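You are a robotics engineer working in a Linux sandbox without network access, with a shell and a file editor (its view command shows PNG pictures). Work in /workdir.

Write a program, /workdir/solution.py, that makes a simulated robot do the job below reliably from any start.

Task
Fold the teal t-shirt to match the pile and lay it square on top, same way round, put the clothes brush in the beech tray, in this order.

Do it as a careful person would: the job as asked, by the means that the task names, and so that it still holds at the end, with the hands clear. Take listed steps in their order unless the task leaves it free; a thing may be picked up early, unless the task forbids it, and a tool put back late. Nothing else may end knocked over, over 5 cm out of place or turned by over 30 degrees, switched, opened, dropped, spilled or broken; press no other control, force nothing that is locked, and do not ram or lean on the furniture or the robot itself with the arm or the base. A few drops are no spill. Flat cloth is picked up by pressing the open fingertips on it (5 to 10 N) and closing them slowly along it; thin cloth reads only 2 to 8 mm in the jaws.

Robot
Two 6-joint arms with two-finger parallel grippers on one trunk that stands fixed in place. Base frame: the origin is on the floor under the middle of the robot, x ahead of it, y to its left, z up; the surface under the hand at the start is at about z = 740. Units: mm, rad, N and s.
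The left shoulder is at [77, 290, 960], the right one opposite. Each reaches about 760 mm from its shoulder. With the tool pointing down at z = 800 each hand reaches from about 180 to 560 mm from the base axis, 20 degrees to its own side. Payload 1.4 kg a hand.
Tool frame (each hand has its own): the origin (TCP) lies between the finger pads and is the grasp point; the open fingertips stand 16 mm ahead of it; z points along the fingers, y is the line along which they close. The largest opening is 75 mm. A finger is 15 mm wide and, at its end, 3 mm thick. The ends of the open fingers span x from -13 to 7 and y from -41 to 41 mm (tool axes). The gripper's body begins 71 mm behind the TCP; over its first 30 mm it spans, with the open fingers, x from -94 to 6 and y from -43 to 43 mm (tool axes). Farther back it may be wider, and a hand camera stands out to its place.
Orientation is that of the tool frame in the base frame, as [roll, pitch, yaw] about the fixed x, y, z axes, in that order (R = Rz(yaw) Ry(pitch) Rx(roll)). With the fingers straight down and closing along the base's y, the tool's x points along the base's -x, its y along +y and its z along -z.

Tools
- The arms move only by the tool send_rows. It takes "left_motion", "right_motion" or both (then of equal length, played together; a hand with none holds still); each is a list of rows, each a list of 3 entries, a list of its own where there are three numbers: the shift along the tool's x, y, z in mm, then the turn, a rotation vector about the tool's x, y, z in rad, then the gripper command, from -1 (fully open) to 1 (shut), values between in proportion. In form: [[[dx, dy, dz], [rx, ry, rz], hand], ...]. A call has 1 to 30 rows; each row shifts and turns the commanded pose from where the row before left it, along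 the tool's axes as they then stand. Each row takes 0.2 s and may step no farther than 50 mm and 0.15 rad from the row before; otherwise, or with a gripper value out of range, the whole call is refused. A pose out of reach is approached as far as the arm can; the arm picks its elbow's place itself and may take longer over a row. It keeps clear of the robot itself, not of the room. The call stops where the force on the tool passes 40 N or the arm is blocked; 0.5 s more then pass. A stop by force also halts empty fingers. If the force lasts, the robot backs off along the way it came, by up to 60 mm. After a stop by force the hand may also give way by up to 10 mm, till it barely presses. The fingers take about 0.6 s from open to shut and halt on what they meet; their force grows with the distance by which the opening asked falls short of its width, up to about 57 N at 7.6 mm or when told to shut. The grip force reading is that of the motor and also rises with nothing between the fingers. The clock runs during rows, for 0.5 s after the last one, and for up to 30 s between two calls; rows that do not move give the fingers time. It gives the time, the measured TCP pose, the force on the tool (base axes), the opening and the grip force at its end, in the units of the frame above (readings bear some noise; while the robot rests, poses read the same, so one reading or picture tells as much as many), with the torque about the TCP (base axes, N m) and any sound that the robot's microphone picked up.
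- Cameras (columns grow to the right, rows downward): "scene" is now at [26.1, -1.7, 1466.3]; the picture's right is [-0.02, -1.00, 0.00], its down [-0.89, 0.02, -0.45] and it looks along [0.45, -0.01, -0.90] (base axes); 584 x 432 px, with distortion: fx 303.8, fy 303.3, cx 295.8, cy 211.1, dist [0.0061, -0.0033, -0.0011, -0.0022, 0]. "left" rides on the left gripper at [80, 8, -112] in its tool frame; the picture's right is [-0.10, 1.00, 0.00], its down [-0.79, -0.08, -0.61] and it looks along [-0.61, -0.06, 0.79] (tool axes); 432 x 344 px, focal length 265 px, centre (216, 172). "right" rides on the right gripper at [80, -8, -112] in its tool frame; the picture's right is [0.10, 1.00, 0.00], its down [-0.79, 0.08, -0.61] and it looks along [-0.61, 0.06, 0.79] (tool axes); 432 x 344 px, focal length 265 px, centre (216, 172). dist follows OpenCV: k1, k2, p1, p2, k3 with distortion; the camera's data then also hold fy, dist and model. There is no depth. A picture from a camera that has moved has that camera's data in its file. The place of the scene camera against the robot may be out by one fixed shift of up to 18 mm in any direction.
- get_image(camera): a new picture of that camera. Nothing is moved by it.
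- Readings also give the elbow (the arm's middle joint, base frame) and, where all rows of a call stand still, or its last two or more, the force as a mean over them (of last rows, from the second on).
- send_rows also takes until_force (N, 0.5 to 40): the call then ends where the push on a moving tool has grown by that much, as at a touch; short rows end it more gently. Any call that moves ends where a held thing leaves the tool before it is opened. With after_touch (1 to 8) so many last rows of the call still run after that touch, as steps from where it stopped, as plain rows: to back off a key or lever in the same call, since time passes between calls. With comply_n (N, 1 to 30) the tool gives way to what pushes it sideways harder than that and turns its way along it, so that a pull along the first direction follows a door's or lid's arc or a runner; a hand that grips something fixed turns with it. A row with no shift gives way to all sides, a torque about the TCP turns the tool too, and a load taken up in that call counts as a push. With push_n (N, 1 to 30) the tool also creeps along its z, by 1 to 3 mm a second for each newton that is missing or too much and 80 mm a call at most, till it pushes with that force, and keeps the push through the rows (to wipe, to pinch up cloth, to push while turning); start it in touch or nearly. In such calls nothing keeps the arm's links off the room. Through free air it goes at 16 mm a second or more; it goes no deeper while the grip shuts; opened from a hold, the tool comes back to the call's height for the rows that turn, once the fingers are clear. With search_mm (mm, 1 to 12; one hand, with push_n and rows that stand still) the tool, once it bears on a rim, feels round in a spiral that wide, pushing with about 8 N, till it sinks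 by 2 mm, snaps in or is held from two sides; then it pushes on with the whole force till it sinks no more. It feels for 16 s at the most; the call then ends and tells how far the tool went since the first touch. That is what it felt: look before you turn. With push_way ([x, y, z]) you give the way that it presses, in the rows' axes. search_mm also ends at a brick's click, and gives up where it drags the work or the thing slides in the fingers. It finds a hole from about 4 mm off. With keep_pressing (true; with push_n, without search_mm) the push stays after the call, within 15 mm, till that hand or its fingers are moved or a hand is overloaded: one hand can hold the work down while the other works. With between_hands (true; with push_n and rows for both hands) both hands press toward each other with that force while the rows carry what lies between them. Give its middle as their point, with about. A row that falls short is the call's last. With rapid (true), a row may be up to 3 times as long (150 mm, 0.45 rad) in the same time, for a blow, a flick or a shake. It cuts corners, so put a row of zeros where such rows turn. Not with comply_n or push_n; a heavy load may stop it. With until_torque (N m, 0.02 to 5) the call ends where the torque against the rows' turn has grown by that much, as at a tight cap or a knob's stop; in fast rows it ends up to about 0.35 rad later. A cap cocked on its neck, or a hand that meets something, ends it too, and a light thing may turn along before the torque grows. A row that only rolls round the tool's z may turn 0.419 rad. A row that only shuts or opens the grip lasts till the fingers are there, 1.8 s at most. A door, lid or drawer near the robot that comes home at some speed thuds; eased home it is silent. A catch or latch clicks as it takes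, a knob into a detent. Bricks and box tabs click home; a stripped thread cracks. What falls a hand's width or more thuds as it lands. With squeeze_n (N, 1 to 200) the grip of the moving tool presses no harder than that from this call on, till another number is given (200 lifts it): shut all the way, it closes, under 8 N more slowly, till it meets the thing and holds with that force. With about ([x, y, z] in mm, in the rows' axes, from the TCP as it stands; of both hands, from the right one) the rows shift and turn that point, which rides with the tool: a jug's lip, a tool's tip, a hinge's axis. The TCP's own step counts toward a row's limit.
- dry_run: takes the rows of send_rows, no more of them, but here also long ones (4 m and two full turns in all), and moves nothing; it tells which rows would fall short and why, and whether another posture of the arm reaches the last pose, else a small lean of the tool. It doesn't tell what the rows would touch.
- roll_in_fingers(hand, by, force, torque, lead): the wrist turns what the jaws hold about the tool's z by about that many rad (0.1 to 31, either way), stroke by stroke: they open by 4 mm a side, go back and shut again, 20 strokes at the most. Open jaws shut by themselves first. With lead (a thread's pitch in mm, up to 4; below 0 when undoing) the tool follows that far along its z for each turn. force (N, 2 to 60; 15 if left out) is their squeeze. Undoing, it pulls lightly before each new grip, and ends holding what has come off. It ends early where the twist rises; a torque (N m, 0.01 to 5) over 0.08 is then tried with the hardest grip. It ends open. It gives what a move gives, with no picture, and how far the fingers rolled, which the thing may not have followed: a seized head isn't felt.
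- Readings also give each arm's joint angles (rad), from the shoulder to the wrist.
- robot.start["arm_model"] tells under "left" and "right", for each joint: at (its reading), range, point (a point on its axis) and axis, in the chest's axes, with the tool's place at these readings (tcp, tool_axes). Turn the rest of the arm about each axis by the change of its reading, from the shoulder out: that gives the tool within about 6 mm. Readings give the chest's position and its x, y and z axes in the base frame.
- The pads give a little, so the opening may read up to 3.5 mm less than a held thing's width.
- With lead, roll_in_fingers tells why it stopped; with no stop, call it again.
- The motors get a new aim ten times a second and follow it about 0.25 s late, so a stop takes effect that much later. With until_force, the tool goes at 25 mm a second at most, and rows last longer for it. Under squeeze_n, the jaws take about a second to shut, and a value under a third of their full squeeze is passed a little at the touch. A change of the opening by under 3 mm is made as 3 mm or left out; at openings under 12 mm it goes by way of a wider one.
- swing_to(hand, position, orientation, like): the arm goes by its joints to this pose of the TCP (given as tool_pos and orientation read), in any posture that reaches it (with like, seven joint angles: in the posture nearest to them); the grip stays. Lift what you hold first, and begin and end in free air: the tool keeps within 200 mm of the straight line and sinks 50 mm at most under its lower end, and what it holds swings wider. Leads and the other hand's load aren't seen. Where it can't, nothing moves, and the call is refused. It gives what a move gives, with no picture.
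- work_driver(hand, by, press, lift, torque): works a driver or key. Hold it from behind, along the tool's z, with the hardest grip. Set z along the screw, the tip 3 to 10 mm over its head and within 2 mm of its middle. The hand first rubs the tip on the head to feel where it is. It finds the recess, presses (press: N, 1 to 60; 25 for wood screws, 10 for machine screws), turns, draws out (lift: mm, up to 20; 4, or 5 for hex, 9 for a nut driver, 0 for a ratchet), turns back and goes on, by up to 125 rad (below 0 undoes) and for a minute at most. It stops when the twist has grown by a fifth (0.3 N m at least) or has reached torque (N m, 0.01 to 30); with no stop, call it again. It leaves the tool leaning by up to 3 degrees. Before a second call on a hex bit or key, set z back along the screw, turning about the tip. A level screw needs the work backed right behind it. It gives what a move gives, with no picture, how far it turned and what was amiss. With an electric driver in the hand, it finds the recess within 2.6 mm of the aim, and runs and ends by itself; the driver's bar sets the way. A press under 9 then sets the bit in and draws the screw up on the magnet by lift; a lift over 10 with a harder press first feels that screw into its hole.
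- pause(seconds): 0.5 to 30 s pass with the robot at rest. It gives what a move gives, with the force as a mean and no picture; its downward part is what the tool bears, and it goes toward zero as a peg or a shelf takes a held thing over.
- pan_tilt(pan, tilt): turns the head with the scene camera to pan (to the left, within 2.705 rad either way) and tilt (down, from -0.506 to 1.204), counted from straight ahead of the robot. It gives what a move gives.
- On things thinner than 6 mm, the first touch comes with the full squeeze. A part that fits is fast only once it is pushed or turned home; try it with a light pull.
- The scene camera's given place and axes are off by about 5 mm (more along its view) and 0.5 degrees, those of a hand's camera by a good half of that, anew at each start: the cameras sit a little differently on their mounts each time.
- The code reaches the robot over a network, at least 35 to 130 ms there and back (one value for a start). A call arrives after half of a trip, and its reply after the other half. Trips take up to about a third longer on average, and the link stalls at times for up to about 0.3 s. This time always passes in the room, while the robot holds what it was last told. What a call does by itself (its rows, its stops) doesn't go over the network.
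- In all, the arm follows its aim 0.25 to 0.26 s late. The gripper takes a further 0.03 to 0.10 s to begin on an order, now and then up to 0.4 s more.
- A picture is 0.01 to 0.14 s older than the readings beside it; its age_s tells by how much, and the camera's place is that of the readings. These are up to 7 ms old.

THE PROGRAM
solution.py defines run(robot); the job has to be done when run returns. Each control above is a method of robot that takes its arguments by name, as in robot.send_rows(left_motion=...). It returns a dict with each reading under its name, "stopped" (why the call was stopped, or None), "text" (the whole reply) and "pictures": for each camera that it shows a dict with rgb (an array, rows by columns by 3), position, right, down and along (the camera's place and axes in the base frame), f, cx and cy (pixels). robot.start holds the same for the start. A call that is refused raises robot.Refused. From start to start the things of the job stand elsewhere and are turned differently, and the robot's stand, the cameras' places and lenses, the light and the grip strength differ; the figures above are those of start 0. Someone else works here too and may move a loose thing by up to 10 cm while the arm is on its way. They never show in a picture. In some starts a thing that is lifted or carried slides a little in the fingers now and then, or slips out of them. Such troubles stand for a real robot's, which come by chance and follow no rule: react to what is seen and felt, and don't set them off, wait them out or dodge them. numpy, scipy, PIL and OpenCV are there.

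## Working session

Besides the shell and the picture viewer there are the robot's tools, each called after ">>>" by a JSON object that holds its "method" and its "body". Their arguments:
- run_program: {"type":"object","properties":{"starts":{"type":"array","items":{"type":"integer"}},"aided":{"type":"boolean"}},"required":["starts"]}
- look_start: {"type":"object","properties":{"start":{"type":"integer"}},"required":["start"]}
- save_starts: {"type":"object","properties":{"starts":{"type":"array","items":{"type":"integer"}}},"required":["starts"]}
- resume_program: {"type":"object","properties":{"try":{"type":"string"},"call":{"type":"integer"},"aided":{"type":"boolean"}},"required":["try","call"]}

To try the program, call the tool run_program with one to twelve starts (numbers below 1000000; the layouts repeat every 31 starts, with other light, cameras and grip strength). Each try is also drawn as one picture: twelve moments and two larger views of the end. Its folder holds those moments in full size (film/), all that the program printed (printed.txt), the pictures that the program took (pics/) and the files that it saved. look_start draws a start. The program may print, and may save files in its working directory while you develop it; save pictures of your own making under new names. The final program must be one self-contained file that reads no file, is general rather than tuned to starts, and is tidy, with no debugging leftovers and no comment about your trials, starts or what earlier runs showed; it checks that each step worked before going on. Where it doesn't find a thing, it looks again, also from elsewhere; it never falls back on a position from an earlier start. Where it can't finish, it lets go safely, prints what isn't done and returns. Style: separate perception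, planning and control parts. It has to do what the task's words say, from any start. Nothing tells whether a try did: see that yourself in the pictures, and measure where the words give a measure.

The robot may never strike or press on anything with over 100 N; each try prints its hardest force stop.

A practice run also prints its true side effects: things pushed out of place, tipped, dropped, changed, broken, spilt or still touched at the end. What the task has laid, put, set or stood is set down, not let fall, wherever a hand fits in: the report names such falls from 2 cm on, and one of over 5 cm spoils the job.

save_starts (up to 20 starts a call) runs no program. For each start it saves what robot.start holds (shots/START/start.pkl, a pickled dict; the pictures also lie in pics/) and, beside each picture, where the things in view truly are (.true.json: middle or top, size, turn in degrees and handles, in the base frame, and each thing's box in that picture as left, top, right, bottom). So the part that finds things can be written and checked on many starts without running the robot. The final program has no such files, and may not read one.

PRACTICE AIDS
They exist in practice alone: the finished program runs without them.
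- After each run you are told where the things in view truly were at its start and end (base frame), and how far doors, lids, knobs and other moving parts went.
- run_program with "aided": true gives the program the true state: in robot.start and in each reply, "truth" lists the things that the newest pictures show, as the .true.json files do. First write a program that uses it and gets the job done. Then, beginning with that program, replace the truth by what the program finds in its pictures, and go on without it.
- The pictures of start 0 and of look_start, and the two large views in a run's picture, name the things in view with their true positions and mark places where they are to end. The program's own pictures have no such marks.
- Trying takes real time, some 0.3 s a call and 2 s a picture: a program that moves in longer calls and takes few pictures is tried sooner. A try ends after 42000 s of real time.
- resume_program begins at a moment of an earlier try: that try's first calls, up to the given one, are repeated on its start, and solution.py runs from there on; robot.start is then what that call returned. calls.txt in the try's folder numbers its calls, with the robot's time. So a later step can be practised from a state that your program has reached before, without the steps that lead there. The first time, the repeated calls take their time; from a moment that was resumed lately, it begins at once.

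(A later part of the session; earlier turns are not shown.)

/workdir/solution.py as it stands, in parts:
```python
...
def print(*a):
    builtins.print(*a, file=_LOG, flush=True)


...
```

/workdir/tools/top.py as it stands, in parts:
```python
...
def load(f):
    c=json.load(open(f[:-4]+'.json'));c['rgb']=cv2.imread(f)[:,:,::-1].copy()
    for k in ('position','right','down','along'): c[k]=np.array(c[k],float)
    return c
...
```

```bash
mkdir -p /workdir/src && cd /workdir && cat > src/a_head.py <<'E'
"""Folds the teal t-shirt, lays it on the pile, then puts the clothes brush in the tray.

Lengths are in mm and angles in degrees, in the robot's base frame, unless a name says otherwise.
"""
import math
from dataclasses import dataclass, field

import cv2
import numpy as np
from scipy.optimize import least_squares
from scipy.spatial.transform import Rotation

HANDS = ("left", "right")
SIDE = {"left": 1.0, "right": -1.0}
UP = np.array([0.0, 0.0, 1.0])
TABLE_Z = 740.0


class Trouble(Exception):
    """A step has not worked."""


def norm(v):
    return float(np.linalg.norm(v))


def unit(v):
    return np.asarray(v, float) / max(norm(v), 1e-9)


def way(angle):
    """The level unit vector of a heading."""
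    return np.array([math.cos(math.radians(angle)), math.sin(math.radians(angle))])


def heading(v):
    return math.degrees(math.atan2(v[1], v[0]))


def wrap(angle, period=360.0):
    return (angle + period / 2) % period - period / 2


def at(xy, z):
    return np.array([xy[0], xy[1], z], float)


def turn(rotvec):
    return cv2.Rodrigues(np.asarray(rotvec, float))[0]


def rotvec_of(axes):
    return Rotation.from_matrix(axes).as_rotvec()
E
cat > src/c_kin.py <<'E'


# ---------------------------------------------------------------------------------------------
# Planning: the arms' geometry
# ---------------------------------------------------------------------------------------------

FINGERTIP = np.array([-3.0, 0.0, 16.0])
WRIST = np.array([-44.0, 0.0, -166.3])
UPPER_ARM, FOREARM, WRIST_LINK, SHOULDER_Z = 264.0, 252.2, 74.0, 960.0
JOINT_GIVE = np.array([1.0, 1.0, 0.6, 5.0, 4.6, 4.6]) / 80e3  # rad per N mm
PLATE_CORNER = np.array([152.0, 402.0, 908.0])  # the plate that carries the arms: x, |y|, z
# Spheres round a hand, in tool axes (x, y, z, radius): camera, body, wrist.
HAND_HULL = np.array([[90, 0, -125, 27], [6, 46, -71, 3], [6, -46, -71, 3], [-94, 46, -71, 3], [-94, -46, -71, 3],
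                      [-70, 0, -95, 28], [35, 0, -115, 20], [-44, 0, -125, 42], [-44, 0, -170, 55]], float)


def arm_base(hand):
    return np.array([60.0, 300.0 * SIDE[hand]])


def tool_axes(yaw=0.0, lean=0.0, toward=None):
    """Fingers down, closing square to the heading yaw, their tips leaning toward a heading (yaw if left out)."""
    upright = turn(UP * math.radians(yaw)) @ np.diag([-1.0, 1.0, -1.0])
    hinge = at(way((yaw if toward is None else toward) - 90), 0)
    return turn(hinge * math.radians(lean)) @ upright


class Arm:
    """An arm's posture for a given place of its fingertips and given tool axes (joint angles in rad)."""

    def __init__(self, hand, tip, axes):
        self.tip, self.axes = tip, axes
        self.tcp = tip - axes @ FINGERTIP
        self.wrist = self.tcp + axes @ WRIST
        self.base = at(arm_base(hand), SHOULDER_Z)
        ahead = at(unit((self.wrist - self.base)[:2]), 0)
        self.hinge = np.array([-ahead[1], ahead[0], 0.0])
        pitch = math.atan2(axes[:, 2] @ ahead, axes[2, 2]) % (2 * math.pi)
        self.cuff = self.wrist - WRIST_LINK * (ahead * math.sin(pitch) + UP * math.cos(pitch))
        self.shoulder = self.base + 20.0 * ahead
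        span = self.cuff - self.shoulder
        self.stretch = norm(span)
        bend = math.acos(min(1, max(-1, (self.stretch ** 2 - UPPER_ARM ** 2 - FOREARM ** 2) / (2 * UPPER_ARM * FOREARM))))
        self.lift = math.atan2(span @ ahead, span[2]) - math.atan2(FOREARM * math.sin(bend), UPPER_ARM + FOREARM * math.cos(bend))
        self.bend = bend + 0.24
        self.nod = pitch - self.lift - self.bend
        self.sway = math.asin(min(1, max(-1, axes[:, 2] @ self.hinge)))
        unrolled = ahead * math.cos(pitch) - UP * math.sin(pitch)
        self.roll = math.atan2(-unrolled @ axes[:, 1], unrolled @ axes[:, 0])
        self.elbow = self.shoulder + UPPER_ARM * (ahead * math.sin(self.lift) + UP * math.cos(self.lift))
        self.hull = self.tcp + HAND_HULL[:, :3] @ axes.T

    def strain(self, floor=TABLE_Z):
        """By how much each joint limit, and the room to the floor and to the robot's plate, is overstepped."""
        joints = [(self.stretch - 510) / 150, self.lift - 2.0, self.bend - 2.85, abs(self.nod) - 1.48,
                  abs(self.sway) - 1.3, abs(self.roll) - 2.0]
        beyond = self.hull.copy()
        beyond[:, 1] = np.abs(beyond[:, 1])
        beyond -= PLATE_CORNER
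        to_plate = np.linalg.norm(np.maximum(beyond, 0), axis=1) + np.minimum(beyond.max(1), 0)
        radii = HAND_HULL[:, 3]
        return np.maximum(np.concatenate([joints, (floor + 5 + radii - self.hull[:, 2]) / 120, (radii + 22 - to_plate) / 120]), 0)

    def spheres(self):
        links = [self.shoulder + t * (self.elbow - self.shoulder) for t in (0, 0.25, 0.5, 0.75)]
        links += [self.elbow + t * (self.cuff - self.elbow) for t in (0, 0.25, 0.5, 0.75, 1)]
        fingers = [self.tcp, self.tcp + self.axes @ np.array([-22.0, 0.0, -42.0])]
        return np.vstack([self.hull, links, fingers]), np.concatenate([HAND_HULL[:, 3], [52] * len(links), [16, 30]])

    def gaps_to(self, other):
        (a, radii_a), (b, radii_b) = self.spheres(), other.spheres()
        return (np.linalg.norm(a[:, None] - b, axis=2) - radii_b).min(1) - radii_a

    def give(self, force):
        """The shift and turn by which the soft joints yield to a force on the fingertips."""
        pivots = np.array([self.base, self.shoulder, self.elbow, self.cuff, self.wrist, self.wrist])
        hinges = np.array([UP, self.hinge, self.hinge, self.hinge, unit(np.cross(self.hinge, self.wrist - self.cuff)), self.axes[:, 2]])
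        levers = np.cross(hinges, self.tip - pivots)
        angles = JOINT_GIVE * (levers @ force)
        return angles @ levers, angles @ hinges


def settle(tips, wishes, free=None, floor=TABLE_Z, guess=None, other=None):
    """The tool axes nearest to the wished ones that the arms can take up, and the strain that is left.

    Turning about the direction free costs little. other is the posture of an arm that holds still.
    """
    hands = list(tips)
    tips = {h: at(tips[h], max(tips[h][2], floor)) for h in hands}
    weight = np.eye(3) if free is None else np.eye(3) - 0.8 * np.outer(free, free)

    def strains(turns):
        arms = [Arm(h, tips[h], turn(r) @ wishes[h]) for h, r in zip(hands, turns.reshape(-1, 3))]
        parts = [arm.strain(floor) for arm in arms]
        arms += [other] if other else []
        if len(arms) == 2:
            parts.append(np.maximum(25 - arms[0].gaps_to(arms[1]), 0) / 200)
        return np.concatenate(parts)

    def costs(turns):
        return np.concatenate([(turns.reshape(-1, 3) @ weight).ravel(), 15 * strains(turns)])

    turns = np.zeros(3 * len(hands))
    if strains(turns).max() > 0:
        if guess:
            turns = np.concatenate([rotvec_of(guess[h] @ wishes[h].T) for h in hands])
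        turns = least_squares(costs, turns, method="lm", max_nfev=300, xtol=1e-3, ftol=1e-3).x
    return {h: turn(r) @ wishes[h] for h, r in zip(hands, turns.reshape(-1, 3))}, strains(turns).max()


@dataclass
class Stop:
    """A point on the hands' way: fingertip places, wished tool axes and openings, each by hand.

    What is left out stays as it was. The way there is made in steps of at most pace mm, in rows rows at least.
    """
    tips: dict
    axes: dict = field(default_factory=dict)
    opening: float = None
    pace: float = 30.0
    rows: int = 1
    free: np.ndarray = None
    floor: float = TABLE_Z
    press: float = 0.0
E
cat > src/e_ctl.py <<'E'


# ---------------------------------------------------------------------------------------------
# Control: moving the arms
# ---------------------------------------------------------------------------------------------

FULL_OPENING = 75.0


class Hands:
    """Plays ways on the robot and keeps track of what each hand was last told."""

    def __init__(self, robot):
        self.robot = robot
        self.reply = robot.start
        self.told = {h: self.pose(h) for h in HANDS}
        self.aim = dict(self.told)
        self.jaws = {h: 0.0 if self.grip_force(h) > 5 else min(self.opening(h), FULL_OPENING) for h in HANDS}

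    def pose(self, hand):
        axes = Rotation.from_euler("xyz", self.reply[hand + "_orientation"]).as_matrix()
        return np.array(self.reply[hand + "_tool_pos"], float) + axes @ FINGERTIP, axes

    def tip(self, hand):
        return self.pose(hand)[0]

    def opening(self, hand):
        return self.reply[hand + "_opening"]

    def grip_force(self, hand):
        return self.reply[hand + "_grasp_force"]

    def move(self, *stops):
        """Takes the hands through the stops."""
        hands = [h for h in HANDS if any(h in stop.tips for stop in stops)]
        course = [{h: (*self.told[h], self.jaws[h]) for h in hands}]
        for stop in stops:
            course += self.leg(course[-1], stop)
        course = course[1:]
        size = math.ceil(len(course) / math.ceil(len(course) / 30))
        for first in range(0, len(course), size):
            part = course[first:first + size]
            if not self.send(part):
                self.catch_up(part[-1])

    def leg(self, start, stop):
        """The poses, row by row, that lead from start to a stop."""
        still = [Arm(h, *self.aim[h]) for h in HANDS if h not in stop.tips]
        wishes = {h: stop.axes.get(h, self.aim[h][1]) for h in stop.tips}
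        axes, self.strain = settle(stop.tips, wishes, stop.free, stop.floor, other=still[0] if still else None)
        end = dict(start)
        for h, tip in stop.tips.items():
            self.aim[h] = (np.array(tip, float), axes[h])
            shift, twist = Arm(h, *self.aim[h]).give(stop.press * UP)
            end[h] = (tip - shift, turn(-twist) @ axes[h], start[h][2] if stop.opening is None else stop.opening)
        return self.between(start, end, stop.pace, stop.rows)

    @staticmethod
    def between(start, end, pace, rows):
        turns = {h: rotvec_of(start[h][1].T @ end[h][1]) for h in start}
        for h in start:
            travel = norm(end[h][0] - start[h][0]) + 17 * norm(turns[h])
            rows = max(rows, math.ceil(travel / pace), math.ceil(norm(turns[h]) / 0.14))
        return [{h: (start[h][0] + t * (end[h][0] - start[h][0]), start[h][1] @ turn(t * turns[h]),
                     start[h][2] + t * (end[h][2] - start[h][2])) for h in start} for t in np.arange(1, rows + 1) / rows]

    def send(self, poses):
        """One call of rows. Tells whether they were all played in full."""
        motion = {}
        for h in poses[0]:
            rows = []
            for tip, axes, jaws in (pose[h] for pose in poses):
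                last_tip, last_axes = self.told[h]
                shift = last_axes.T @ (tip - axes @ FINGERTIP - last_tip) + FINGERTIP
                grip = float(np.clip(1 - 2 * jaws / FULL_OPENING, -1, 1))
                rows.append([shift.tolist(), rotvec_of(last_axes.T @ axes).tolist(), grip])
                self.told[h], self.jaws[h] = (tip, axes), jaws
            motion[h + "_motion"] = rows
        self.reply = self.robot.send_rows(**motion)
        short = [h for h in poses[0] if self.reply["stopped"] or h + " hand out of reach" in self.reply["text"]]
        for h in short:
            self.told[h] = self.pose(h)
        return not short

    def catch_up(self, pose):
        """After a call that fell short: goes on to its last pose if that is near, else gives up."""
        here = {h: (*self.told[h], self.jaws[h]) for h in pose}
        if max(norm(here[h][0] - pose[h][0]) for h in pose) > 60:
            self.aim.update({h: self.pose(h) for h in pose})
            raise Trouble("an arm could not follow its way")
        self.send(self.between(here, pose, 12, 2))

    def pinch(self, places, axes, opening, top=TABLE_Z, clear=18.0, press=6.0):
        """Presses the open fingertips on the cloth at the places and closes them along it."""
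        def over(height, offsets=None):
            return {h: at(places[h] + (offsets[h] if offsets else 0), top + height) for h in places}

        self.move(Stop(over(clear + 45), axes, opening, pace=48), Stop(over(clear), axes, pace=18))
        trim = {h: np.clip(0.6 * (places[h] - self.tip(h)[:2]), -6, 6) for h in places}
        self.move(Stop(over(4, trim), axes, pace=6), Stop(over(3, trim), axes, pace=8, press=0.8 * press),
                  Stop(over(-1, trim), axes, 15, rows=math.ceil((opening - 15) / 6), press=press),
                  Stop(over(0, trim), axes, 0, press=press), Stop(over(3, trim), axes, rows=3, press=0.8 * press))
E
cat > dev/log.py <<'E'


import time, builtins, os
_LOG = open("log.txt", "w") if os.getcwd() != "/workdir" else None
VARIANT_F = {303.8: 0, 285.2: 1, 287.4: 2, 233.2: 3, 235.1: 4, 303.0: 5, 262.6: 6, 267.3: 7, 288.2: 8, 285.3: 9, 263.4: 10, 294.4: 11}
_T0 = time.time()
_N = [0]
TRUTH = {}


def log(*a):
    builtins.print(*a, file=_LOG, flush=True)


def variant(robot):
    f = robot.start["pictures"]["scene"]["f"] if "scene" in robot.start.get("pictures", {}) else robot.get_image(camera="scene")["pictures"]["scene"]["f"]
    return VARIANT_F.get(f, 0)


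def _send(self, poses, old=Hands.send):
    import traceback
    ok = old(self, poses)
    _N[0] += 1
    L = self.reply
    tag = ">".join(f.name for f in traceback.extract_stack()[-4:-1] if f.name not in ("move", "run", "<module>"))
    log(f"#{_N[0]} {tag} t={L['time_s']} wall={time.time()-_T0:.0f}", L['stopped'] or "")
    for h in poses[0]:
        p, R = self.pose(h)
        log(f"    {h[0]} tip={p.round()} err={np.round(p-poses[-1][h][0])} rot={np.degrees(norm(rotvec_of(R @ poses[-1][h][1].T))):.0f} z={R[:,2].round(2)} y={R[:,1].round(2)} F={np.round(L[h+'_ft_force'])} op={L[h+'_opening']} gf={L[h+'_grasp_force']:.0f}")
    extra = [l for l in L["text"].split("\n") if not l.startswith(("time_s", "left_", "right_", "left joints", "right joints", "chest", "head"))]
    if extra:
        log("   TEXT", extra)
    return ok


def _leg(self, start, stop, old=Hands.leg):
    out = old(self, start, stop)
    if self.strain > 0.03:
        log("   !! strain", round(self.strain, 2), {h: np.round(p).tolist() for h, p in stop.tips.items()})
    return out


Hands.send, Hands.leg = _send, _leg


def pic(c, cam="scene", tag=""):
    r = c.robot.get_image(camera=cam)
    _N[0] += 1
    T = r.get("truth", [])
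    log(f"#{_N[0]} pic {cam} {tag}")
    for t in T if isinstance(T, list) else T.get("things", []):
        TRUTH[t["name"]] = t
        if t["name"] == "teal t-shirt" and cam == "scene":
            I = lambda v: np.array(v).astype(int).tolist()
            log("   truth c", I(t["centre"]), "own", I(t["own_corners"]), "neck", I(t["neck"]), "top", t["top_z"], "open", t["lies_open"], "cor", I(np.array(t["corners"])[:, :2]))
    return r["pictures"][cam]
E
cat > dev/e7.py <<'E'


def park(c):
    up = {h: np.array([max(c.aim[h][0][0], 270), c.aim[h][0][1], max(c.aim[h][0][2], 870)]) for h in HANDS}
    c.move(Stop(up, pace=45), Stop({h: at((320, 400 * SIDE[h]), 930) for h in HANDS}, {h: tool_axes(20 * SIDE[h]) for h in HANDS}, pace=48))


def bar(mid, th, L, z):
    e = way(th) * L / 2
    return {"left": at(np.array(mid) + e, z), "right": at(np.array(mid) - e, z)}


def level(hand, xy, yaw, lean=0):
    return settle({hand: at(xy, 742)}, {hand: tool_axes(yaw, lean)}, at(way(yaw + 90), 0))[0]


def japan(c, zrev=925, L=432, near=255, y0=40, end=-165, hem_in=0):
    p = np.array([223., 123]) + hem_in * np.array([-.18, -.98])
    c.pinch({"right": p}, level("right", p, 5), 38)
    c.move(Stop({"right": at((240, 115), 775)}, pace=15), Stop({"right": at((265, 95), 790)}, {"right": tool_axes(15, 35, 80)}))
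    p = np.array([559., 92])
    c.pinch({"left": p}, level("left", p, 0), 38)
    x0 = near + 18 - end
    A = lambda l, r: dict(left=l, right=r)
    K = lambda x, z, a, **k: Stop(bar((x, y0), 90, L, z), A(tool_axes(85, a, 0), tool_axes(95, a, 0)), free=np.array([0, 1., 0]), **k)
    c.move(Stop({"left": at(p, 800)}, pace=20),
           Stop(bar((425, 65), 15, 360, 840), A(tool_axes(15, 15, 0), tool_axes(25, 30, 60))),
           Stop(bar((420, 50), 42, 405, 940), A(tool_axes(40, 20, 0), tool_axes(45, 20, 30))),
           Stop(bar((400, y0), 70, L - 4, 1060), A(tool_axes(65, 35, 0), tool_axes(80, 30, 0))),
           K(x0 - 100, 1140, 45), K(x0 - 160, 1150, 45, pace=15))
    xr = x0 + 15 + 1011 - zrev
    xe = x0 + end
    c.move(K(x0 - 135, 1110, 42, pace=15), K(x0 + 15, 1011, 35, pace=22), K(xr, zrev, 35, pace=22))
    c.move(K((xr + xe) / 2, (zrev + 755) / 2 + 15, 30, pace=20), K(xe + 25, 772, 20, pace=20), K(xe, 752, 20, pace=10))
    c.move(K(xe - 3, 758, 20, opening=30, rows=3), K(xe - 25, 778, 15, pace=10), K(xe - 20, 830, 5))
    park(c)
    pic(c, tag="strip")


def onto(c, h=30, pull=460, pile=(306, -395), inset=14, opening=46, uf=228, press=7, taut=2, peek=False):
    Q = np.array(TRUTH["teal t-shirt"]["corners"])[:, :2]
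    X, Y = np.sort(Q[:, 0]), np.sort(Q[:, 1])
    y = Y[:2].mean() + uf
    P = dict(left=np.array([X[0] + 3 + inset, y]), right=np.array([X[3] - 3 - inset, y]))
    log("strip", P)
    R0, bad = settle({k: at(P[k], 745) for k in P}, dict(left=tool_axes(-15, 10), right=tool_axes(20, 10)), np.array([0, 1., 0]))
    c.pinch(P, R0, opening, top=744, clear=26, press=press)
    a, b = c.tip("left")[:2], c.tip("right")[:2]
    m, L = (a + b) / 2, norm(a - b) + taut
    px, py = pile

    def K(mid, z, th, beta, al=0, L=L, **k):
        t = at(way(th), 0)
        Z = turn(t * math.radians(-beta)) @ turn(UP * math.radians(th - 180))
        return Stop(bar(mid, th, L, z), dict(left=Z @ turn([0, -math.radians(al), 0]) @ R0["left"], right=Z @ R0["right"]), free=t, **k)

    D = lambda s, dx=0: m + [dx, -s]
    z = 745 + h
    c.move(K(D(12), 765, 180, 10, pace=10), K(D(max(h, 50)), z, 180, 30, pace=20), K(D(260), z, 180, 40, pace=22), K(D(320), max(z, 802), 180, 40, pace=22), K(D(pull), 808, 180, 40, pace=22))
    pic(c, tag="pulled")
    e = D(pull)
    f = np.array([px + 135, py])
    c.move(K(e + [15, 15], 900, 175, 40, pace=22), K(e + [50, 60], 985, 160, 40, 10, pace=22), K((e + f) / 2 + [0, 60], 1035, 135, 40, 20, pace=22), K(f, 1040, 90, 40, 35, pace=18))
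    pic(c, tag="hang")
    F = lambda x, z, beta, **k: K((px + x, py), z, 90, beta, 30, floor=781, **k)
    c.move(F(122, 1008, 38, pace=15), F(10, 900, 30, pace=20), F(-80, 822, 15, pace=20), F(-100, 797, 10, pace=10))
    c.move(F(-103, 800, 10, opening=32, rows=3), F(-110, 830, 5, L=L + 30, pace=10), F(-70, 880, 5, L=L + 60))
    c.move(Stop(dict(left=at((320, 400), 930), right=at((330, -400), 950)), dict(left=tool_axes(20), right=tool_axes(-20)), pace=48),
           Stop(dict(right=at((200, -640), 950)), dict(right=tool_axes(-60)), pace=48))
    pic(c, tag="end")


def run(robot):
    v = variant(robot)
    log("variant", v)
    c = Hands(robot)
    try:
        park(c)
        japan(c, hem_in=[0, 8][v % 2], zrev=[925, 925, 940, 940, 910, 910][v])
        onto(c, h=[28, 60, 110][v % 3], opening=[46, 64][v // 3])
    except Trouble:
        pic(c, tag="abort")
E
cat > mk.sh <<'E'
cd /workdir; cat src/[a-y]_*.py dev/log.py "$@" > solution.py; python3 -m py_compile solution.py; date
E
cat > tools/fake.py <<'E'
"""Runs solution.py on a kinematic stand-in, to catch slips of the pen and poses out of reach."""
import sys,pickle,numpy as np,importlib.util
from scipy.spatial.transform import Rotation as Rot
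sp=importlib.util.spec_from_file_location('solution','/workdir/solution.py');S=importlib.util.module_from_spec(sp);sys.modules['solution']=S;sp.loader.exec_module(S)
def margin(a): return min((516.2-a.stretch)/100,2.059-a.lift,3.054-a.bend,1.536-abs(a.nod),1.536-abs(a.sway),2.059-abs(a.roll))
class Fake:
    class Refused(Exception):pass
    def __init__(s,k):
        s.start=pickle.load(open(f'/workdir/shots/{k}/start.pkl','rb'));s.d=dict(s.start);s.n=0
    def send_rows(s,**a):
        s.d=dict(s.d);A={};s.n+=1
        n=len(a.get('left_motion',a.get('right_motion')))
        for h in('left','right'):
            p=np.array(s.d[h+'_tool_pos']);R=Rot.from_euler('xyz',s.d[h+'_orientation']).as_matrix()
            if h+'_motion' not in a: A[h]=[S.Arm(h,p+R@S.FINGERTIP,R)]*n;continue
            rows=a[h+'_motion'];assert len(rows)<=30
            A[h]=[]
            for d,r,g in rows:
                k=3 if a.get('rapid') else 1
                assert np.linalg.norm(d)<=50*k and np.linalg.norm(r)<=.15*k and abs(g)<=1,(d,r,g)
                p=p+R@d;R=R@Rot.from_rotvec(r).as_matrix();A[h].append(S.Arm(h,p+R@S.FINGERTIP,R))
            w=min(A[h],key=margin)
            if margin(w)<0: print('   !! OUT OF REACH call',S._N[0]+1,h,round(margin(w),2),w.tip.round(),np.round([w.stretch,w.bend,w.nod,w.sway,w.roll],2))
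            w=max(A[h],key=lambda a:a.strain(700)[6:].max());b=w.strain(700)[6:].max()*120
            if b>8: print('   !! PLATE call',S._N[0]+1,h,round(b),w.tip.round())
            s.d[h+'_tool_pos']=p;s.d[h+'_orientation']=Rot.from_matrix(R).as_euler('xyz');s.d[h+'_opening']=max(3,(1-g)*37.5);s.d[h+'_grasp_force']=57*(g>.99)
        g=[l.gaps_to(r).min() for l,r in zip(A['left'],A['right'])];i=int(np.argmin(g))
        if g[i]<15: print('   !! GAP call',S._N[0]+1,round(g[i]),A['left'][i].tip.round(),A['right'][i].tip.round())
        s.d['time_s']=round(s.d['time_s']+.2*n+.6,1)
        return s.d
    def get_image(s,camera): return dict(s.d,truth=[dict(name="teal t-shirt",centre=[400,0,745],own_corners=[[675,200,742]]*4,neck=[380,20,745],top_z=0,lies_open=0,corners=[[470,275,742],[470,-195,742],[255,-195,742],[255,275,742]])])
    def pan_tilt(s,**k): return s.d
    def pause(s,**k): return s.d
if __name__=='__main__':
    for k in sys.argv[1:]: S.run(Fake(int(k)))
E
cat > tools/sum.py <<'E'
import sys,glob,re
for d in sorted(glob.glob(f'/workdir/runs/{sys.argv[1]}_*'),key=lambda d:int(re.findall(r'\d+',d)[1])):
    L=open(d+'/log.txt').read().split('\n');o=[d.split('/')[-1]];w=''
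    for i,l in enumerate(L):
        if l.startswith('#'): n=l.split()[0];m=re.search(r'wall=(\d+)',l);w=m[1] if m else w
        if l.startswith('#') and 'pinch t=' in l:
            x=[]
            for k in L[i+1:i+3]:
                m=re.search(r'op=(\S+) gf=(\S+)',k)
                if not m: break
                if float(m[1])<20: x.append(m[1]+('' if float(m[2])>30 else f'(gf{m[2]})'))
            if x: o.append(n+':'+'/'.join(x))
        if l.startswith(('   TEXT','   !!','NOTE')): o.append(f'\n    [{n} {l.strip()[:230]}]'.replace('out of reach, approached as far as the arm can','short'))
    print(*o,'wall',w)
E
sh mk.sh dev/e7.py; time python3 tools/fake.py 0 62 | grep -E "!!|Error|end"
```

```text
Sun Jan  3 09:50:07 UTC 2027
   !! PLATE call 7 right 14 [258.  57. 815.]
   !! PLATE call 16 left 15 [ 270. -358.  805.]
   !! strain 0.07 {'left': [285.0, -405.0, 900.0], 'right': [463.0, -421.0, 900.0]}
   !! PLATE call 18 left 71 [ 279. -414.  863.]
   !! GAP call 18 -9 [ 293. -392.  917.] [ 469. -416.  917.]
   !! OUT OF REACH call 19 left -0.2 [ 332. -309. 1014.] [ 5.3638e+02  2.4000e-01  9.3000e-01  1.6000e-01 -1.4000e-01]
   !! OUT OF REACH call 19 right -0.01 [ 483. -404. 1003.] [ 5.0267e+02  7.0000e-01  1.5500e+00  2.2000e-01 -4.1000e-01]
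   !! strain 0.04 {'left': [236.0, -276.0, 880.0], 'right': [236.0, -514.0, 880.0]}
#24 pic scene end
   !! PLATE call 31 right 14 [258.  57. 815.]
   !! strain 0.38 {'left': [270.0, -288.0, 855.0], 'right': [449.0, -288.0, 855.0]}
   !! OUT OF REACH call 40 left -0.03 [ 270. -250.  855.] [ 5.1962e+02  2.4000e-01  1.2900e+00 -1.9000e-01 -1.2900e+00]
   !! GAP call 40 -1 [ 270. -250.  855.] [ 449. -250.  855.]
   !! OUT OF REACH call 41 left -0.44 [ 270. -288.  855.] [ 5.6008e+02  2.4000e-01  1.4100e+00 -1.0000e-02 -1.9500e+00]
   !! PLATE call 41 left 61 [ 270. -367.  829.]
   !! OUT OF REACH call 41 right -0.17 [ 449. -288.  855.] [ 4.5096e+02  1.2600e+00  1.7100e+00 -1.3500e+00 -9.0000e-02]
   !! GAP call 41 -92 [ 270. -275.  855.] [ 449. -275.  855.]
   !! strain 0.07 {'left': [285.0, -405.0, 900.0], 'right': [463.0, -421.0, 900.0]}
   !! PLATE call 43 left 71 [ 279. -414.  863.]
   !! GAP call 43 -9 [ 293. -392.  917.] [ 469. -416.  917.]
   !! OUT OF REACH call 44 left -0.2 [ 332. -309. 1014.] [ 5.3638e+02  2.4000e-01  9.3000e-01  1.6000e-01 -1.4000e-01]
   !! OUT OF REACH call 44 right -0.01 [ 483. -404. 1003.] [ 5.0267e+02  7.0000e-01  1.5500e+00  2.2000e-01 -4.1000e-01]
   !! strain 0.04 {'left': [236.0, -276.0, 880.0], 'right': [236.0, -514.0, 880.0]}
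#49 pic scene end
real	0m2.012s
user	0m1.976s
sys	0m0.106s
```

```bash
cd /workdir && python3 - <<'E'
s=open('dev/e7.py').read()
a=s.index("    D = lambda s, dx=0");b=s.index('    pic(c, tag="hang")')
s=s[:a]+'''    D = lambda s, dx=0: m + [dx, -s]
    z = 745 + h
    f = np.array([px + 135, py])
    if h < 100:
        e = D(400, 10)
        c.move(K(D(12), 765, 180, 10, pace=10), K(D(max(h, 50)), z, 180, 25, pace=20), K(D(260), z, 180, 25, pace=22), K(D(330), max(z, 790), 172, 25, pace=22), K(e, 825, 160, 25, pace=22))
        pic(c, tag="pulled")
        ks = [K(e + [20, -5], 900, 150, 30, pace=22)]
    elif h < 200:
        e = D(330, 10)
        c.move(K(D(12), 765, 180, 10, pace=10), K(D(110), 840, 180, 20, pace=20), K(e, 880, 165, 25, pace=22))
        pic(c, tag="pulled")
        ks = []
    else:
        e = D(150, -40)
        c.move(K(D(0), 765, 180, 0, pace=10), K(D(30), 900, 180, 10, pace=20))
        pic(c, tag="pulled")
        ks = [K(D(50), 990, 170, 20, pace=20)]
    c.move(*ks, K(e + [60, 20], 1000, 135, 35, 10, pace=22), K((e + f) / 2 + [30, 0], 1038, 115, 40, 20, pace=22), K(f, 1040, 90, 40, 35, pace=18))
'''+s[b:]
s=s.replace('''        Z = turn(t * math.radians(-beta)) @ turn(UP * math.radians(th - 180))
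        return Stop(bar(mid, th, L, z), dict(left=Z @ turn([0, -math.radians(al), 0]) @ R0["left"], right=Z @ R0["right"]), free=t, **k)''','''        Z = turn(UP * math.radians(th - 180))
        return Stop(bar(mid, th, L, z), dict(left=Z @ turn([0, -math.radians(al), 0]) @ R0["left"], right=turn(t * math.radians(-beta)) @ Z @ R0["right"]), free=t, **k)''')
s=s.replace('''        japan(c, hem_in''','''        B = lambda xy, z, o=None, **k: Stop({"left": at(xy, z)}, {"left": tool_axes(24)}, o, **k)
        c.move(B((303, 333), 820, 75), B((303, 333), 752, pace=15))
        c.move(B((303, 333), 752, 0), B((303, 333), 800, pace=15), B((270, 520), 800), B((270, 520), 752, pace=12), B((270, 520), 752, 75), B((270, 520), 850), B((320, 400), 930))
        japan(c, y0=140, hem_in''').replace("h=[28, 60, 110]","h=[32, 150, 300]")
s=s.replace("bar((425, 65), 15","bar((425, 90), 15").replace("bar((420, 50), 42","bar((420, 110), 42")
open('dev/e7.py','w').write(s)
E
sh mk.sh dev/e7.py; for k in 0 31 62; do python3 tools/fake.py $k | grep -E "!!|Error|end"; done;  python3 tools/fake.py 0 | tail -32 | grep -v truth | cut -c1-110
```

```text
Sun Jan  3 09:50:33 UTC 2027
   !! PLATE call 9 right 12 [260.  78. 807.]
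   !! strain 1.5 {'left': [397.0, -301.0, 1038.0], 'right': [473.0, -463.0, 1038.0]}
   !! OUT OF REACH call 21 left -1.05 [ 303. -332.  874.] [ 4.0754e+02  1.5600e+00 -9.5000e-01  1.8000e-01 -3.1100e+00]
   !! PLATE call 21 left 48 [ 307. -330.  887.]
   !! OUT OF REACH call 22 left -1.02 [ 329. -315.  932.] [ 4.0172e+02  1.6000e+00 -9.6000e-01  3.2000e-01  3.0800e+00]
   !! PLATE call 22 left 33 [ 322. -320.  918.]
   !! OUT OF REACH call 23 left -2.19 [ 397. -301. 1038.] [ 7.3543e+02  2.4000e-01  1.6100e+00 -3.9000e-01  4.4000e-01]
   !! OUT OF REACH call 25 left -1.04 [ 435. -306. 1026.] [ 4.8765e+02  9.1000e-01 -1.2100e+00  5.0000e-02 -3.1000e+00]
#29 pic scene end
   !! PLATE call 9 right 12 [260.  78. 807.]
   !! OUT OF REACH call 20 left -0.27 [ 382. -240. 1019.] [5.4343e+02 2.4000e-01 1.1300e+00 1.1000e-01 2.4000e-01]
   !! OUT OF REACH call 21 left -1.05 [ 421. -287. 1039.] [ 4.8981e+02  8.8000e-01 -1.3500e+00  1.9000e-01  3.1100e+00]
   !! OUT OF REACH call 23 left -1.04 [ 435. -306. 1026.] [ 4.8765e+02  9.1000e-01 -1.2100e+00  5.0000e-02 -3.1000e+00]
#27 pic scene end
   !! PLATE call 9 right 12 [260.  78. 807.]
   !! OUT OF REACH call 21 left -0.48 [ 401. -230. 1039.] [ 5.646e+02  2.400e-01  1.180e+00 -3.800e-01 -1.300e-01]
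   !! OUT OF REACH call 23 left -1.04 [ 435. -306. 1026.] [ 4.8765e+02  9.1000e-01 -1.2100e+00  5.0000e-02 -3.1000e+00]
#27 pic scene end
   !! strain 1.5 {'left': [397.0, -301.0, 1038.0], 'right': [473.0, -463.0, 1038.0]}
   !! OUT OF REACH call 21 left -1.05 [ 303. -332.  874.] [ 4.0754e+02  1.5600e+00 -9.5000e-01  1.8000e-01 -3.
   !! PLATE call 21 left 48 [ 307. -330.  887.]
#21 onto t=70.2 wall=0 
    l tip=[ 312. -328.  900.] err=[ 0. -0. -0.] rot=0 z=[ 0.56 -0.58 -0.59] y=[-0.22 -0.79  0.57] F=[-0. -0. -
    r tip=[ 467. -418.  900.] err=[-0. -0. -0.] rot=0 z=[ 0.42  0.81 -0.41] y=[-0.18  0.52  0.83] F=[-0.  0. -
   !! OUT OF REACH call 22 left -1.02 [ 329. -315.  932.] [ 4.0172e+02  1.6000e+00 -9.6000e-01  3.2000e-01  3.
   !! PLATE call 22 left 33 [ 322. -320.  918.]
#22 onto t=75.4 wall=0 
    l tip=[ 369. -286. 1004.] err=[ 0. -0. -0.] rot=0 z=[-0.45 -0.89 -0.11] y=[ 0.29 -0.03 -0.96] F=[-0. -0. -
    r tip=[ 491. -416. 1004.] err=[-0. -0. -0.] rot=0 z=[ 0.52  0.55 -0.66] y=[0.14 0.7  0.7 ] F=[-0.  0. -0.]
   !! OUT OF REACH call 23 left -2.19 [ 397. -301. 1038.] [ 7.3543e+02  2.4000e-01  1.6100e+00 -3.9000e-01  4.
#23 onto t=80.6 wall=0 
    l tip=[ 441. -306. 1040.] err=[ 0. -0. -0.] rot=0 z=[-0.03 -0.99  0.14] y=[-0.3  -0.12 -0.95] F=[-0. -0. -
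    r tip=[ 441. -484. 1040.] err=[-0. -0. -0.] rot=0 z=[ 0.8   0.05 -0.59] y=[0.52 0.41 0.74] F=[-0.  0. -0.]
#24 pic scene hang
   !! OUT OF REACH call 25 left -1.04 [ 435. -306. 1026.] [ 4.8765e+02  9.1000e-01 -1.2100e+00  5.0000e-02 -3.
#25 onto t=85.2 wall=1 
    l tip=[ 428. -306. 1008.] err=[ 0. -0. -0.] rot=0 z=[ 0.89 -0.43 -0.16] y=[ 0.07 -0.24  0.97] F=[-0. -0. -
    r tip=[ 428. -484. 1008.] err=[-0. -0. -0.] rot=0 z=[ 0.78  0.05 -0.62] y=[0.55 0.41 0.72] F=[-0.  0. -0.]
#26 onto t=89.8 wall=1 
    l tip=[ 206. -306.  797.] err=[ 0. -0. -0.] rot=0 z=[-0.18 -0.57 -0.8 ] y=[ 0.98 -0.16 -0.11] F=[-0. -0. -
    r tip=[ 206. -484.  797.] err=[-0. -0. -0.] rot=0 z=[-0.08  0.08 -0.99] y=[ 0.91  0.41 -0.04] F=[-0.  0. -
#27 onto t=92.8 wall=1 
    l tip=[ 236. -276.  880.] err=[ 0. -0. -0.] rot=0 z=[ 0.2  -0.46 -0.87] y=[ 0.92 -0.21  0.32] F=[-0. -0. -
    r tip=[ 236. -514.  880.] err=[-0. -0. -0.] rot=0 z=[ 0.35  0.05 -0.94] y=[0.85 0.41 0.34] F=[-0.  0. -0.]
#28 onto t=98.0 wall=1 
    l tip=[320. 400. 930.] err=[ 0. -0. -0.] rot=0 z=[-0. -0. -1.] y=[-0.34  0.94 -0.  ] F=[-0. -0. -0.] op=32
    r tip=[ 200. -640.  950.] err=[-0. -0. -0.] rot=0 z=[ 0.  0. -1.] y=[0.87 0.5  0.  ] F=[-0.  0. -0.] op=32
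#29 pic scene end
```

```bash
cd /workdir && python3 - <<'E'
s=open('src/c_kin.py').read()
a=s.index('def settle');b=s.index('@dataclass')
s=s[:a]+'''def settle(tips, wishes, free=None, floor=TABLE_Z, other=None):
    """The tool axes nearest to the wished ones that the arms can take up, and the strain that is left.

    Turning about the direction free costs less. other is the posture of an arm that holds still.
    """
    hands = list(tips)
    tips = {h: at(tips[h], max(tips[h][2], floor)) for h in hands}
    weight = np.eye(3) if free is None else np.eye(3) - 0.6 * np.outer(free, free)

    def strains(turns):
        arms = [Arm(h, tips[h], turn(r) @ wishes[h]) for h, r in zip(hands, turns.reshape(-1, 3))]
        parts = [arm.strain(floor) for arm in arms]
        arms += [other] if other else []
        if len(arms) == 2:
            parts.append(np.maximum(25 - arms[0].gaps_to(arms[1]), 0) / 200)
        return np.concatenate(parts)

    def costs(turns):
        return np.concatenate([(turns.reshape(-1, 3) @ weight).ravel(), 15 * strains(turns)])

    def lean_out(h):
        hinge = at(way(heading(tips[h][:2] - arm_base(h)) - 90), 0)
        return min((hinge * a for a in np.arange(-0.4, 1.9, 0.1)),
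                   key=lambda r: math.hypot(norm(r), 15 * norm(Arm(h, tips[h], turn(r) @ wishes[h]).strain(floor))))

    turns = np.zeros(3 * len(hands))
    if strains(turns).max() > 0.01:
        first = np.concatenate([lean_out(h) for h in hands])
        turns = first + least_squares(lambda r: costs(first + r), turns, bounds=(-0.7, 0.7), x_scale=0.1, max_nfev=40, ftol=1e-3).x
    return {h: turn(r) @ wishes[h] for h, r in zip(hands, turns.reshape(-1, 3))}, strains(turns).max()


'''+s[b:]
open('src/c_kin.py','w').write(s)
s=open('src/e_ctl.py').read()
s=s.replace('''        return self.between(start, end, stop.pace, stop.rows)
''','''        poses = [start]
        for pose in self.between(start, end, stop.pace, stop.rows):
            if min(pose[h][0][2] for h in stop.tips) > stop.floor + 8:
                eased, _ = settle({h: pose[h][0] for h in stop.tips}, {h: pose[h][1] for h in stop.tips}, stop.free, stop.floor, other)
                pose.update({h: (pose[h][0], eased[h], pose[h][2]) for h in eased})
            poses += self.between(poses[-1], pose, 49, 1, 0.148)
        return poses[1:]
''').replace('''        still = [Arm(h, *self.aim[h]) for h in HANDS if h not in stop.tips]
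''','''        other = next((Arm(h, *self.aim[h]) for h in HANDS if h not in stop.tips), None)
''').replace("other=still[0] if still else None","other").replace("def between(start, end, pace, rows):","def between(start, end, pace, rows, turn_pace=0.12):").replace("/ 0.14)","/ turn_pace)")
open('src/e_ctl.py','w').write(s)
E
sh mk.sh dev/e7.py; time for k in 0 31 62; do python3 tools/fake.py $k | grep -E "!!|Error|end"; done;  python3 tools/fake.py 0 | grep -A2 -E "^#(6|9|18|19|21|22|24|25) " | grep -v truth | cut -c1-105
```

```text
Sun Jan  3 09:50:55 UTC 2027
   !! GAP call 16 13 [278.  75. 828.] [438. -17. 828.]
   !! GAP call 18 7 [271.  -7. 771.] [445.  -7. 771.]
   !! strain 0.04 {'left': [226.0, -308.0, 822.0], 'right': [226.0, -482.0, 822.0]}
   !! strain 0.27 {'left': [206.0, -308.0, 797.0], 'right': [206.0, -482.0, 797.0]}
   !! strain 0.25 {'left': [203.0, -308.0, 800.0], 'right': [203.0, -482.0, 800.0]}
#26 pic scene end
   !! GAP call 16 13 [278.  75. 828.] [438. -17. 828.]
   !! GAP call 18 -4 [271. -36. 803.] [445. -36. 802.]
   !! strain 0.04 {'left': [226.0, -308.0, 822.0], 'right': [226.0, -482.0, 822.0]}
   !! strain 0.27 {'left': [206.0, -308.0, 797.0], 'right': [206.0, -482.0, 797.0]}
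   !! strain 0.25 {'left': [203.0, -308.0, 800.0], 'right': [203.0, -482.0, 800.0]}
#25 pic scene end
   !! GAP call 16 13 [278.  75. 828.] [438. -17. 828.]
   !! GAP call 18 7 [271.  12. 821.] [445.  12. 821.]
   !! strain 0.04 {'left': [226.0, -308.0, 822.0], 'right': [226.0, -482.0, 822.0]}
   !! strain 0.27 {'left': [206.0, -308.0, 797.0], 'right': [206.0, -482.0, 797.0]}
   !! strain 0.25 {'left': [203.0, -308.0, 800.0], 'right': [203.0, -482.0, 800.0]}
#26 pic scene end
#6 japan t=20.6 wall=0 
    r tip=[265.  95. 790.] err=[-0.  0.  0.] rot=0 z=[-0.16  0.56 -0.81] y=[-0.33  0.75  0.58] F=[-0.  0.
#7 japan>pinch t=23.6 wall=0 
--
#9 japan t=30.8 wall=0 
    l tip=[543. 273. 974.] err=[ 0. -0.  0.] rot=0 z=[ 0.41 -0.01 -0.91] y=[-0.66  0.68 -0.31] F=[-0. -0.
    r tip=[286. -36. 974.] err=[0. 0. 0.] rot=0 z=[ 0.35  0.11 -0.93] y=[-0.78  0.59 -0.22] F=[-0.  0. -0
--
#18 onto t=62.4 wall=1 
    l tip=[ 271. -102.  777.] err=[0. 0. 0.] rot=0 z=[ 0.1   0.06 -0.99] y=[0.79 0.6  0.12] F=[-0. -0. -0
    r tip=[ 445. -102.  777.] err=[ 0.  0. -0.] rot=0 z=[-0.    0.84 -0.55] y=[-0.03  0.55  0.84] F=[-0. 
#19 onto t=66.2 wall=1 
    l tip=[ 286. -345.  825.] err=[0. 0. 0.] rot=0 z=[ 0.05 -0.76 -0.65] y=[ 0.92  0.29 -0.27] F=[-0. -0.
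    r tip=[ 450. -405.  825.] err=[ 0.  0. -0.] rot=0 z=[ 0.3   0.69 -0.65] y=[0.21 0.62 0.76] F=[-0.  0.
--
#21 onto t=71.6 wall=2 
    l tip=[ 441. -308. 1040.] err=[0. 0. 0.] rot=0 z=[ 0.71 -0.61 -0.34] y=[ 0.17 -0.31  0.93] F=[-0. -0.
    r tip=[ 441. -482. 1040.] err=[-0.  0. -0.] rot=0 z=[ 0.92 -0.01 -0.4 ] y=[0.4  0.01 0.92] F=[-0.  0.
#22 pic scene hang
   !! strain 0.04 {'left': [226.0, -308.0, 822.0], 'right': [226.0, -482.0, 822.0]}
--
#24 onto t=80.8 wall=2 
    l tip=[ 236. -278.  880.] err=[0. 0. 0.] rot=0 z=[ 0.31 -0.58 -0.75] y=[ 0.59 -0.5   0.64] F=[-0. -0.
    r tip=[ 236. -512.  880.] err=[-0.  0. -0.] rot=0 z=[ 0.57 -0.04 -0.82] y=[0.82 0.01 0.57] F=[-0.  0.
#25 onto t=87.2 wall=2 
    l tip=[320. 400. 930.] err=[0. 0. 0.] rot=0 z=[ 0. -0. -1.] y=[-0.34  0.94 -0.  ] F=[-0. -0. -0.] op=
    r tip=[ 200. -640.  950.] err=[-0.  0. -0.] rot=0 z=[ 0.  0. -1.] y=[0.87 0.5  0.  ] F=[-0.  0. -0.] 
real	0m8.337s
user	0m8.712s
sys	0m0.214s
```

```bash
cd /workdir && cat > /tmp/t.py <<'E'
import sys;sys.path.insert(0,'/workdir')
from solution import *
np.set_printoptions(precision=2,suppress=True,linewidth=200)
T=bar((206,-395),90,174,797)
W=dict(left=tool_axes(-105,40,-90),right=tool_axes(-70,10,-40))
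R,b=settle(T,W,np.array([0,1.,0]),781)
for h in R:
    a=Arm(h,T[h],R[h]);print(h,R[h][:,2],R[h][:,1],a.strain(781),a.hull[0])
print(Arm('left',T['left'],R['left']).gaps_to(a))
E
python3 /tmp/t.py; python3 tools/fake.py 0 | grep -A2 -E "^#(17|23) " | cut -c1-105
```

```text
left [-0.19 -0.64 -0.74] [ 0.98 -0.2  -0.08] [0. 0. 0. 0. 0. 0. 0. 0. 0. 0. 0. 0. 0. 0. 0. 0. 0. 0. 0. 0. 0. 0. 0. 0.] [ 241.9  -148.51  839.47]
right [-0.14 -0.09 -0.99] [ 0.93  0.32 -0.16] [0. 0. 0. 0. 0. 0. 0. 0. 0. 0. 0. 0. 0. 0. 0. 0. 0. 0. 0. 0. 0. 0. 0. 0.] [ 194.54 -381.51  932.28]
[186.66 137.7  110.54  54.86  45.84  44.37 148.46  69.4   83.72 491.94 436.03 382.66 332.76 284.49 229.96 179.   133.91  98.63 109.81  70.06]
#17 onto>pinch t=58.4 wall=1 
    l tip=[272.  27. 729.] err=[0. 0. 0.] rot=0 z=[ 0.09  0.59 -0.8 ] y=[0.77 0.47 0.44] F=[-0. -0. -0.] 
    r tip=[444.  22. 725.] err=[ 0.  0. -0.] rot=0 z=[ 0.02  0.38 -0.93] y=[0.   0.93 0.38] F=[-0.  0. -0
--
#23 onto t=77.4 wall=2 
    l tip=[ 206. -308.  797.] err=[0. 0. 0.] rot=0 z=[-0.52 -0.58 -0.62] y=[ 0.7  -0.71  0.08] F=[-0. -0.
    r tip=[ 206. -482.  797.] err=[-0.  0. -0.] rot=0 z=[ 0.16 -0.01 -0.99] y=[ 0.98 -0.1   0.16] F=[-0. 
```

```bash
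cd /workdir && python3 - <<'E'
s=open('src/c_kin.py').read()
s=s.replace("floor=TABLE_Z, other=None):","floor=TABLE_Z, other=None, level=False):").replace('''an arm that holds still.
''','''an arm that holds still.
    With level, a hand's two fingertips stay at the same height.
''').replace('''        arms += [other] if other else []
''','''        parts += [[level * abs(arm.axes[2, 1])] for arm in arms]
        arms += [other] if other else []
''').replace("[level * abs(arm.axes[2, 1])]","[level * arm.axes[2, 1]]").replace("if strains(turns).max() > 0.01","if np.abs(strains(turns)).max() > 0.01").replace("}, strains(turns).max()","}, np.abs(strains(turns)).max()")
open('src/c_kin.py','w').write(s)
s=open('dev/e7.py').read()
s=s.replace("{hand: tool_axes(yaw, lean)}, at(way(yaw + 90), 0))","{hand: tool_axes(yaw, lean)}, at(way(yaw + 90), 0), level=True)")
s=s.replace("dict(left=tool_axes(-15, 10), right=tool_axes(20, 10)), np.array([0, 1., 0]))","dict(left=tool_axes(12, 18), right=tool_axes(28, 0)), np.array([0, 1., 0]), level=True)")
open('dev/e7.py','w').write(s)
E
sh mk.sh dev/e7.py; time for k in 0 31 62; do python3 tools/fake.py $k | grep -E "!!|Error|end"; done;  python3 tools/fake.py 0 | grep -A2 -E "^#(4|7|16|18|19|21|23) " | grep -v truth | cut -c1-105
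```

```text
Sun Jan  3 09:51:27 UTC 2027
#25 pic scene end
#25 pic scene end
#26 pic scene end
#4 japan>pinch t=14.4 wall=0 
    r tip=[223. 123. 758.] err=[-0.  0.  0.] rot=0 z=[-0.44 -0.01 -0.9 ] y=[-0.03  1.    0.  ] F=[-0.  0.
#5 japan>pinch t=17.8 wall=0 
--
#7 japan>pinch t=23.6 wall=0 
    l tip=[559.  92. 758.] err=[ 0. -0.  0.] rot=0 z=[ 0.21 -0.   -0.98] y=[ 0.  1. -0.] F=[-0. -0. -0.] 
#8 japan>pinch t=27.0 wall=0 
--
#16 onto>pinch t=53.4 wall=1 
    l tip=[272.  33. 770.] err=[ 0. -0.  0.] rot=0 z=[-0.01 -0.03 -1.  ] y=[-0.63  0.78 -0.02] F=[-0. -0.
    r tip=[453.  33. 770.] err=[-0.  0. -0.] rot=0 z=[ 0.11  0.1  -0.99] y=[-0.58  0.82  0.01] F=[-0.  0.
--
#18 onto t=63.4 wall=1 
    l tip=[ 282. -336.  825.] err=[ 0. -0.  0.] rot=0 z=[-0.1  -0.68 -0.73] y=[-0.43  0.69 -0.59] F=[-0. 
    r tip=[ 451. -397.  825.] err=[-0.  0. -0.] rot=0 z=[ 0.28  0.43 -0.86] y=[-0.29  0.89  0.35] F=[-0. 
#19 pic scene pulled
#20 onto t=69.4 wall=1 
--
#21 pic scene hang
#22 onto t=74.6 wall=1 
--
#23 onto t=79.8 wall=2 
    l tip=[ 236. -275.  880.] err=[ 0. -0.  0.] rot=0 z=[ 0.04 -0.52 -0.85] y=[ 0.8   0.53 -0.29] F=[-0. 
    r tip=[ 236. -515.  880.] err=[-0.  0. -0.] rot=0 z=[ 0.18 -0.11 -0.98] y=[0.81 0.58 0.08] F=[-0.  0.
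real	0m6.231s
user	0m6.657s
sys	0m0.157s
```

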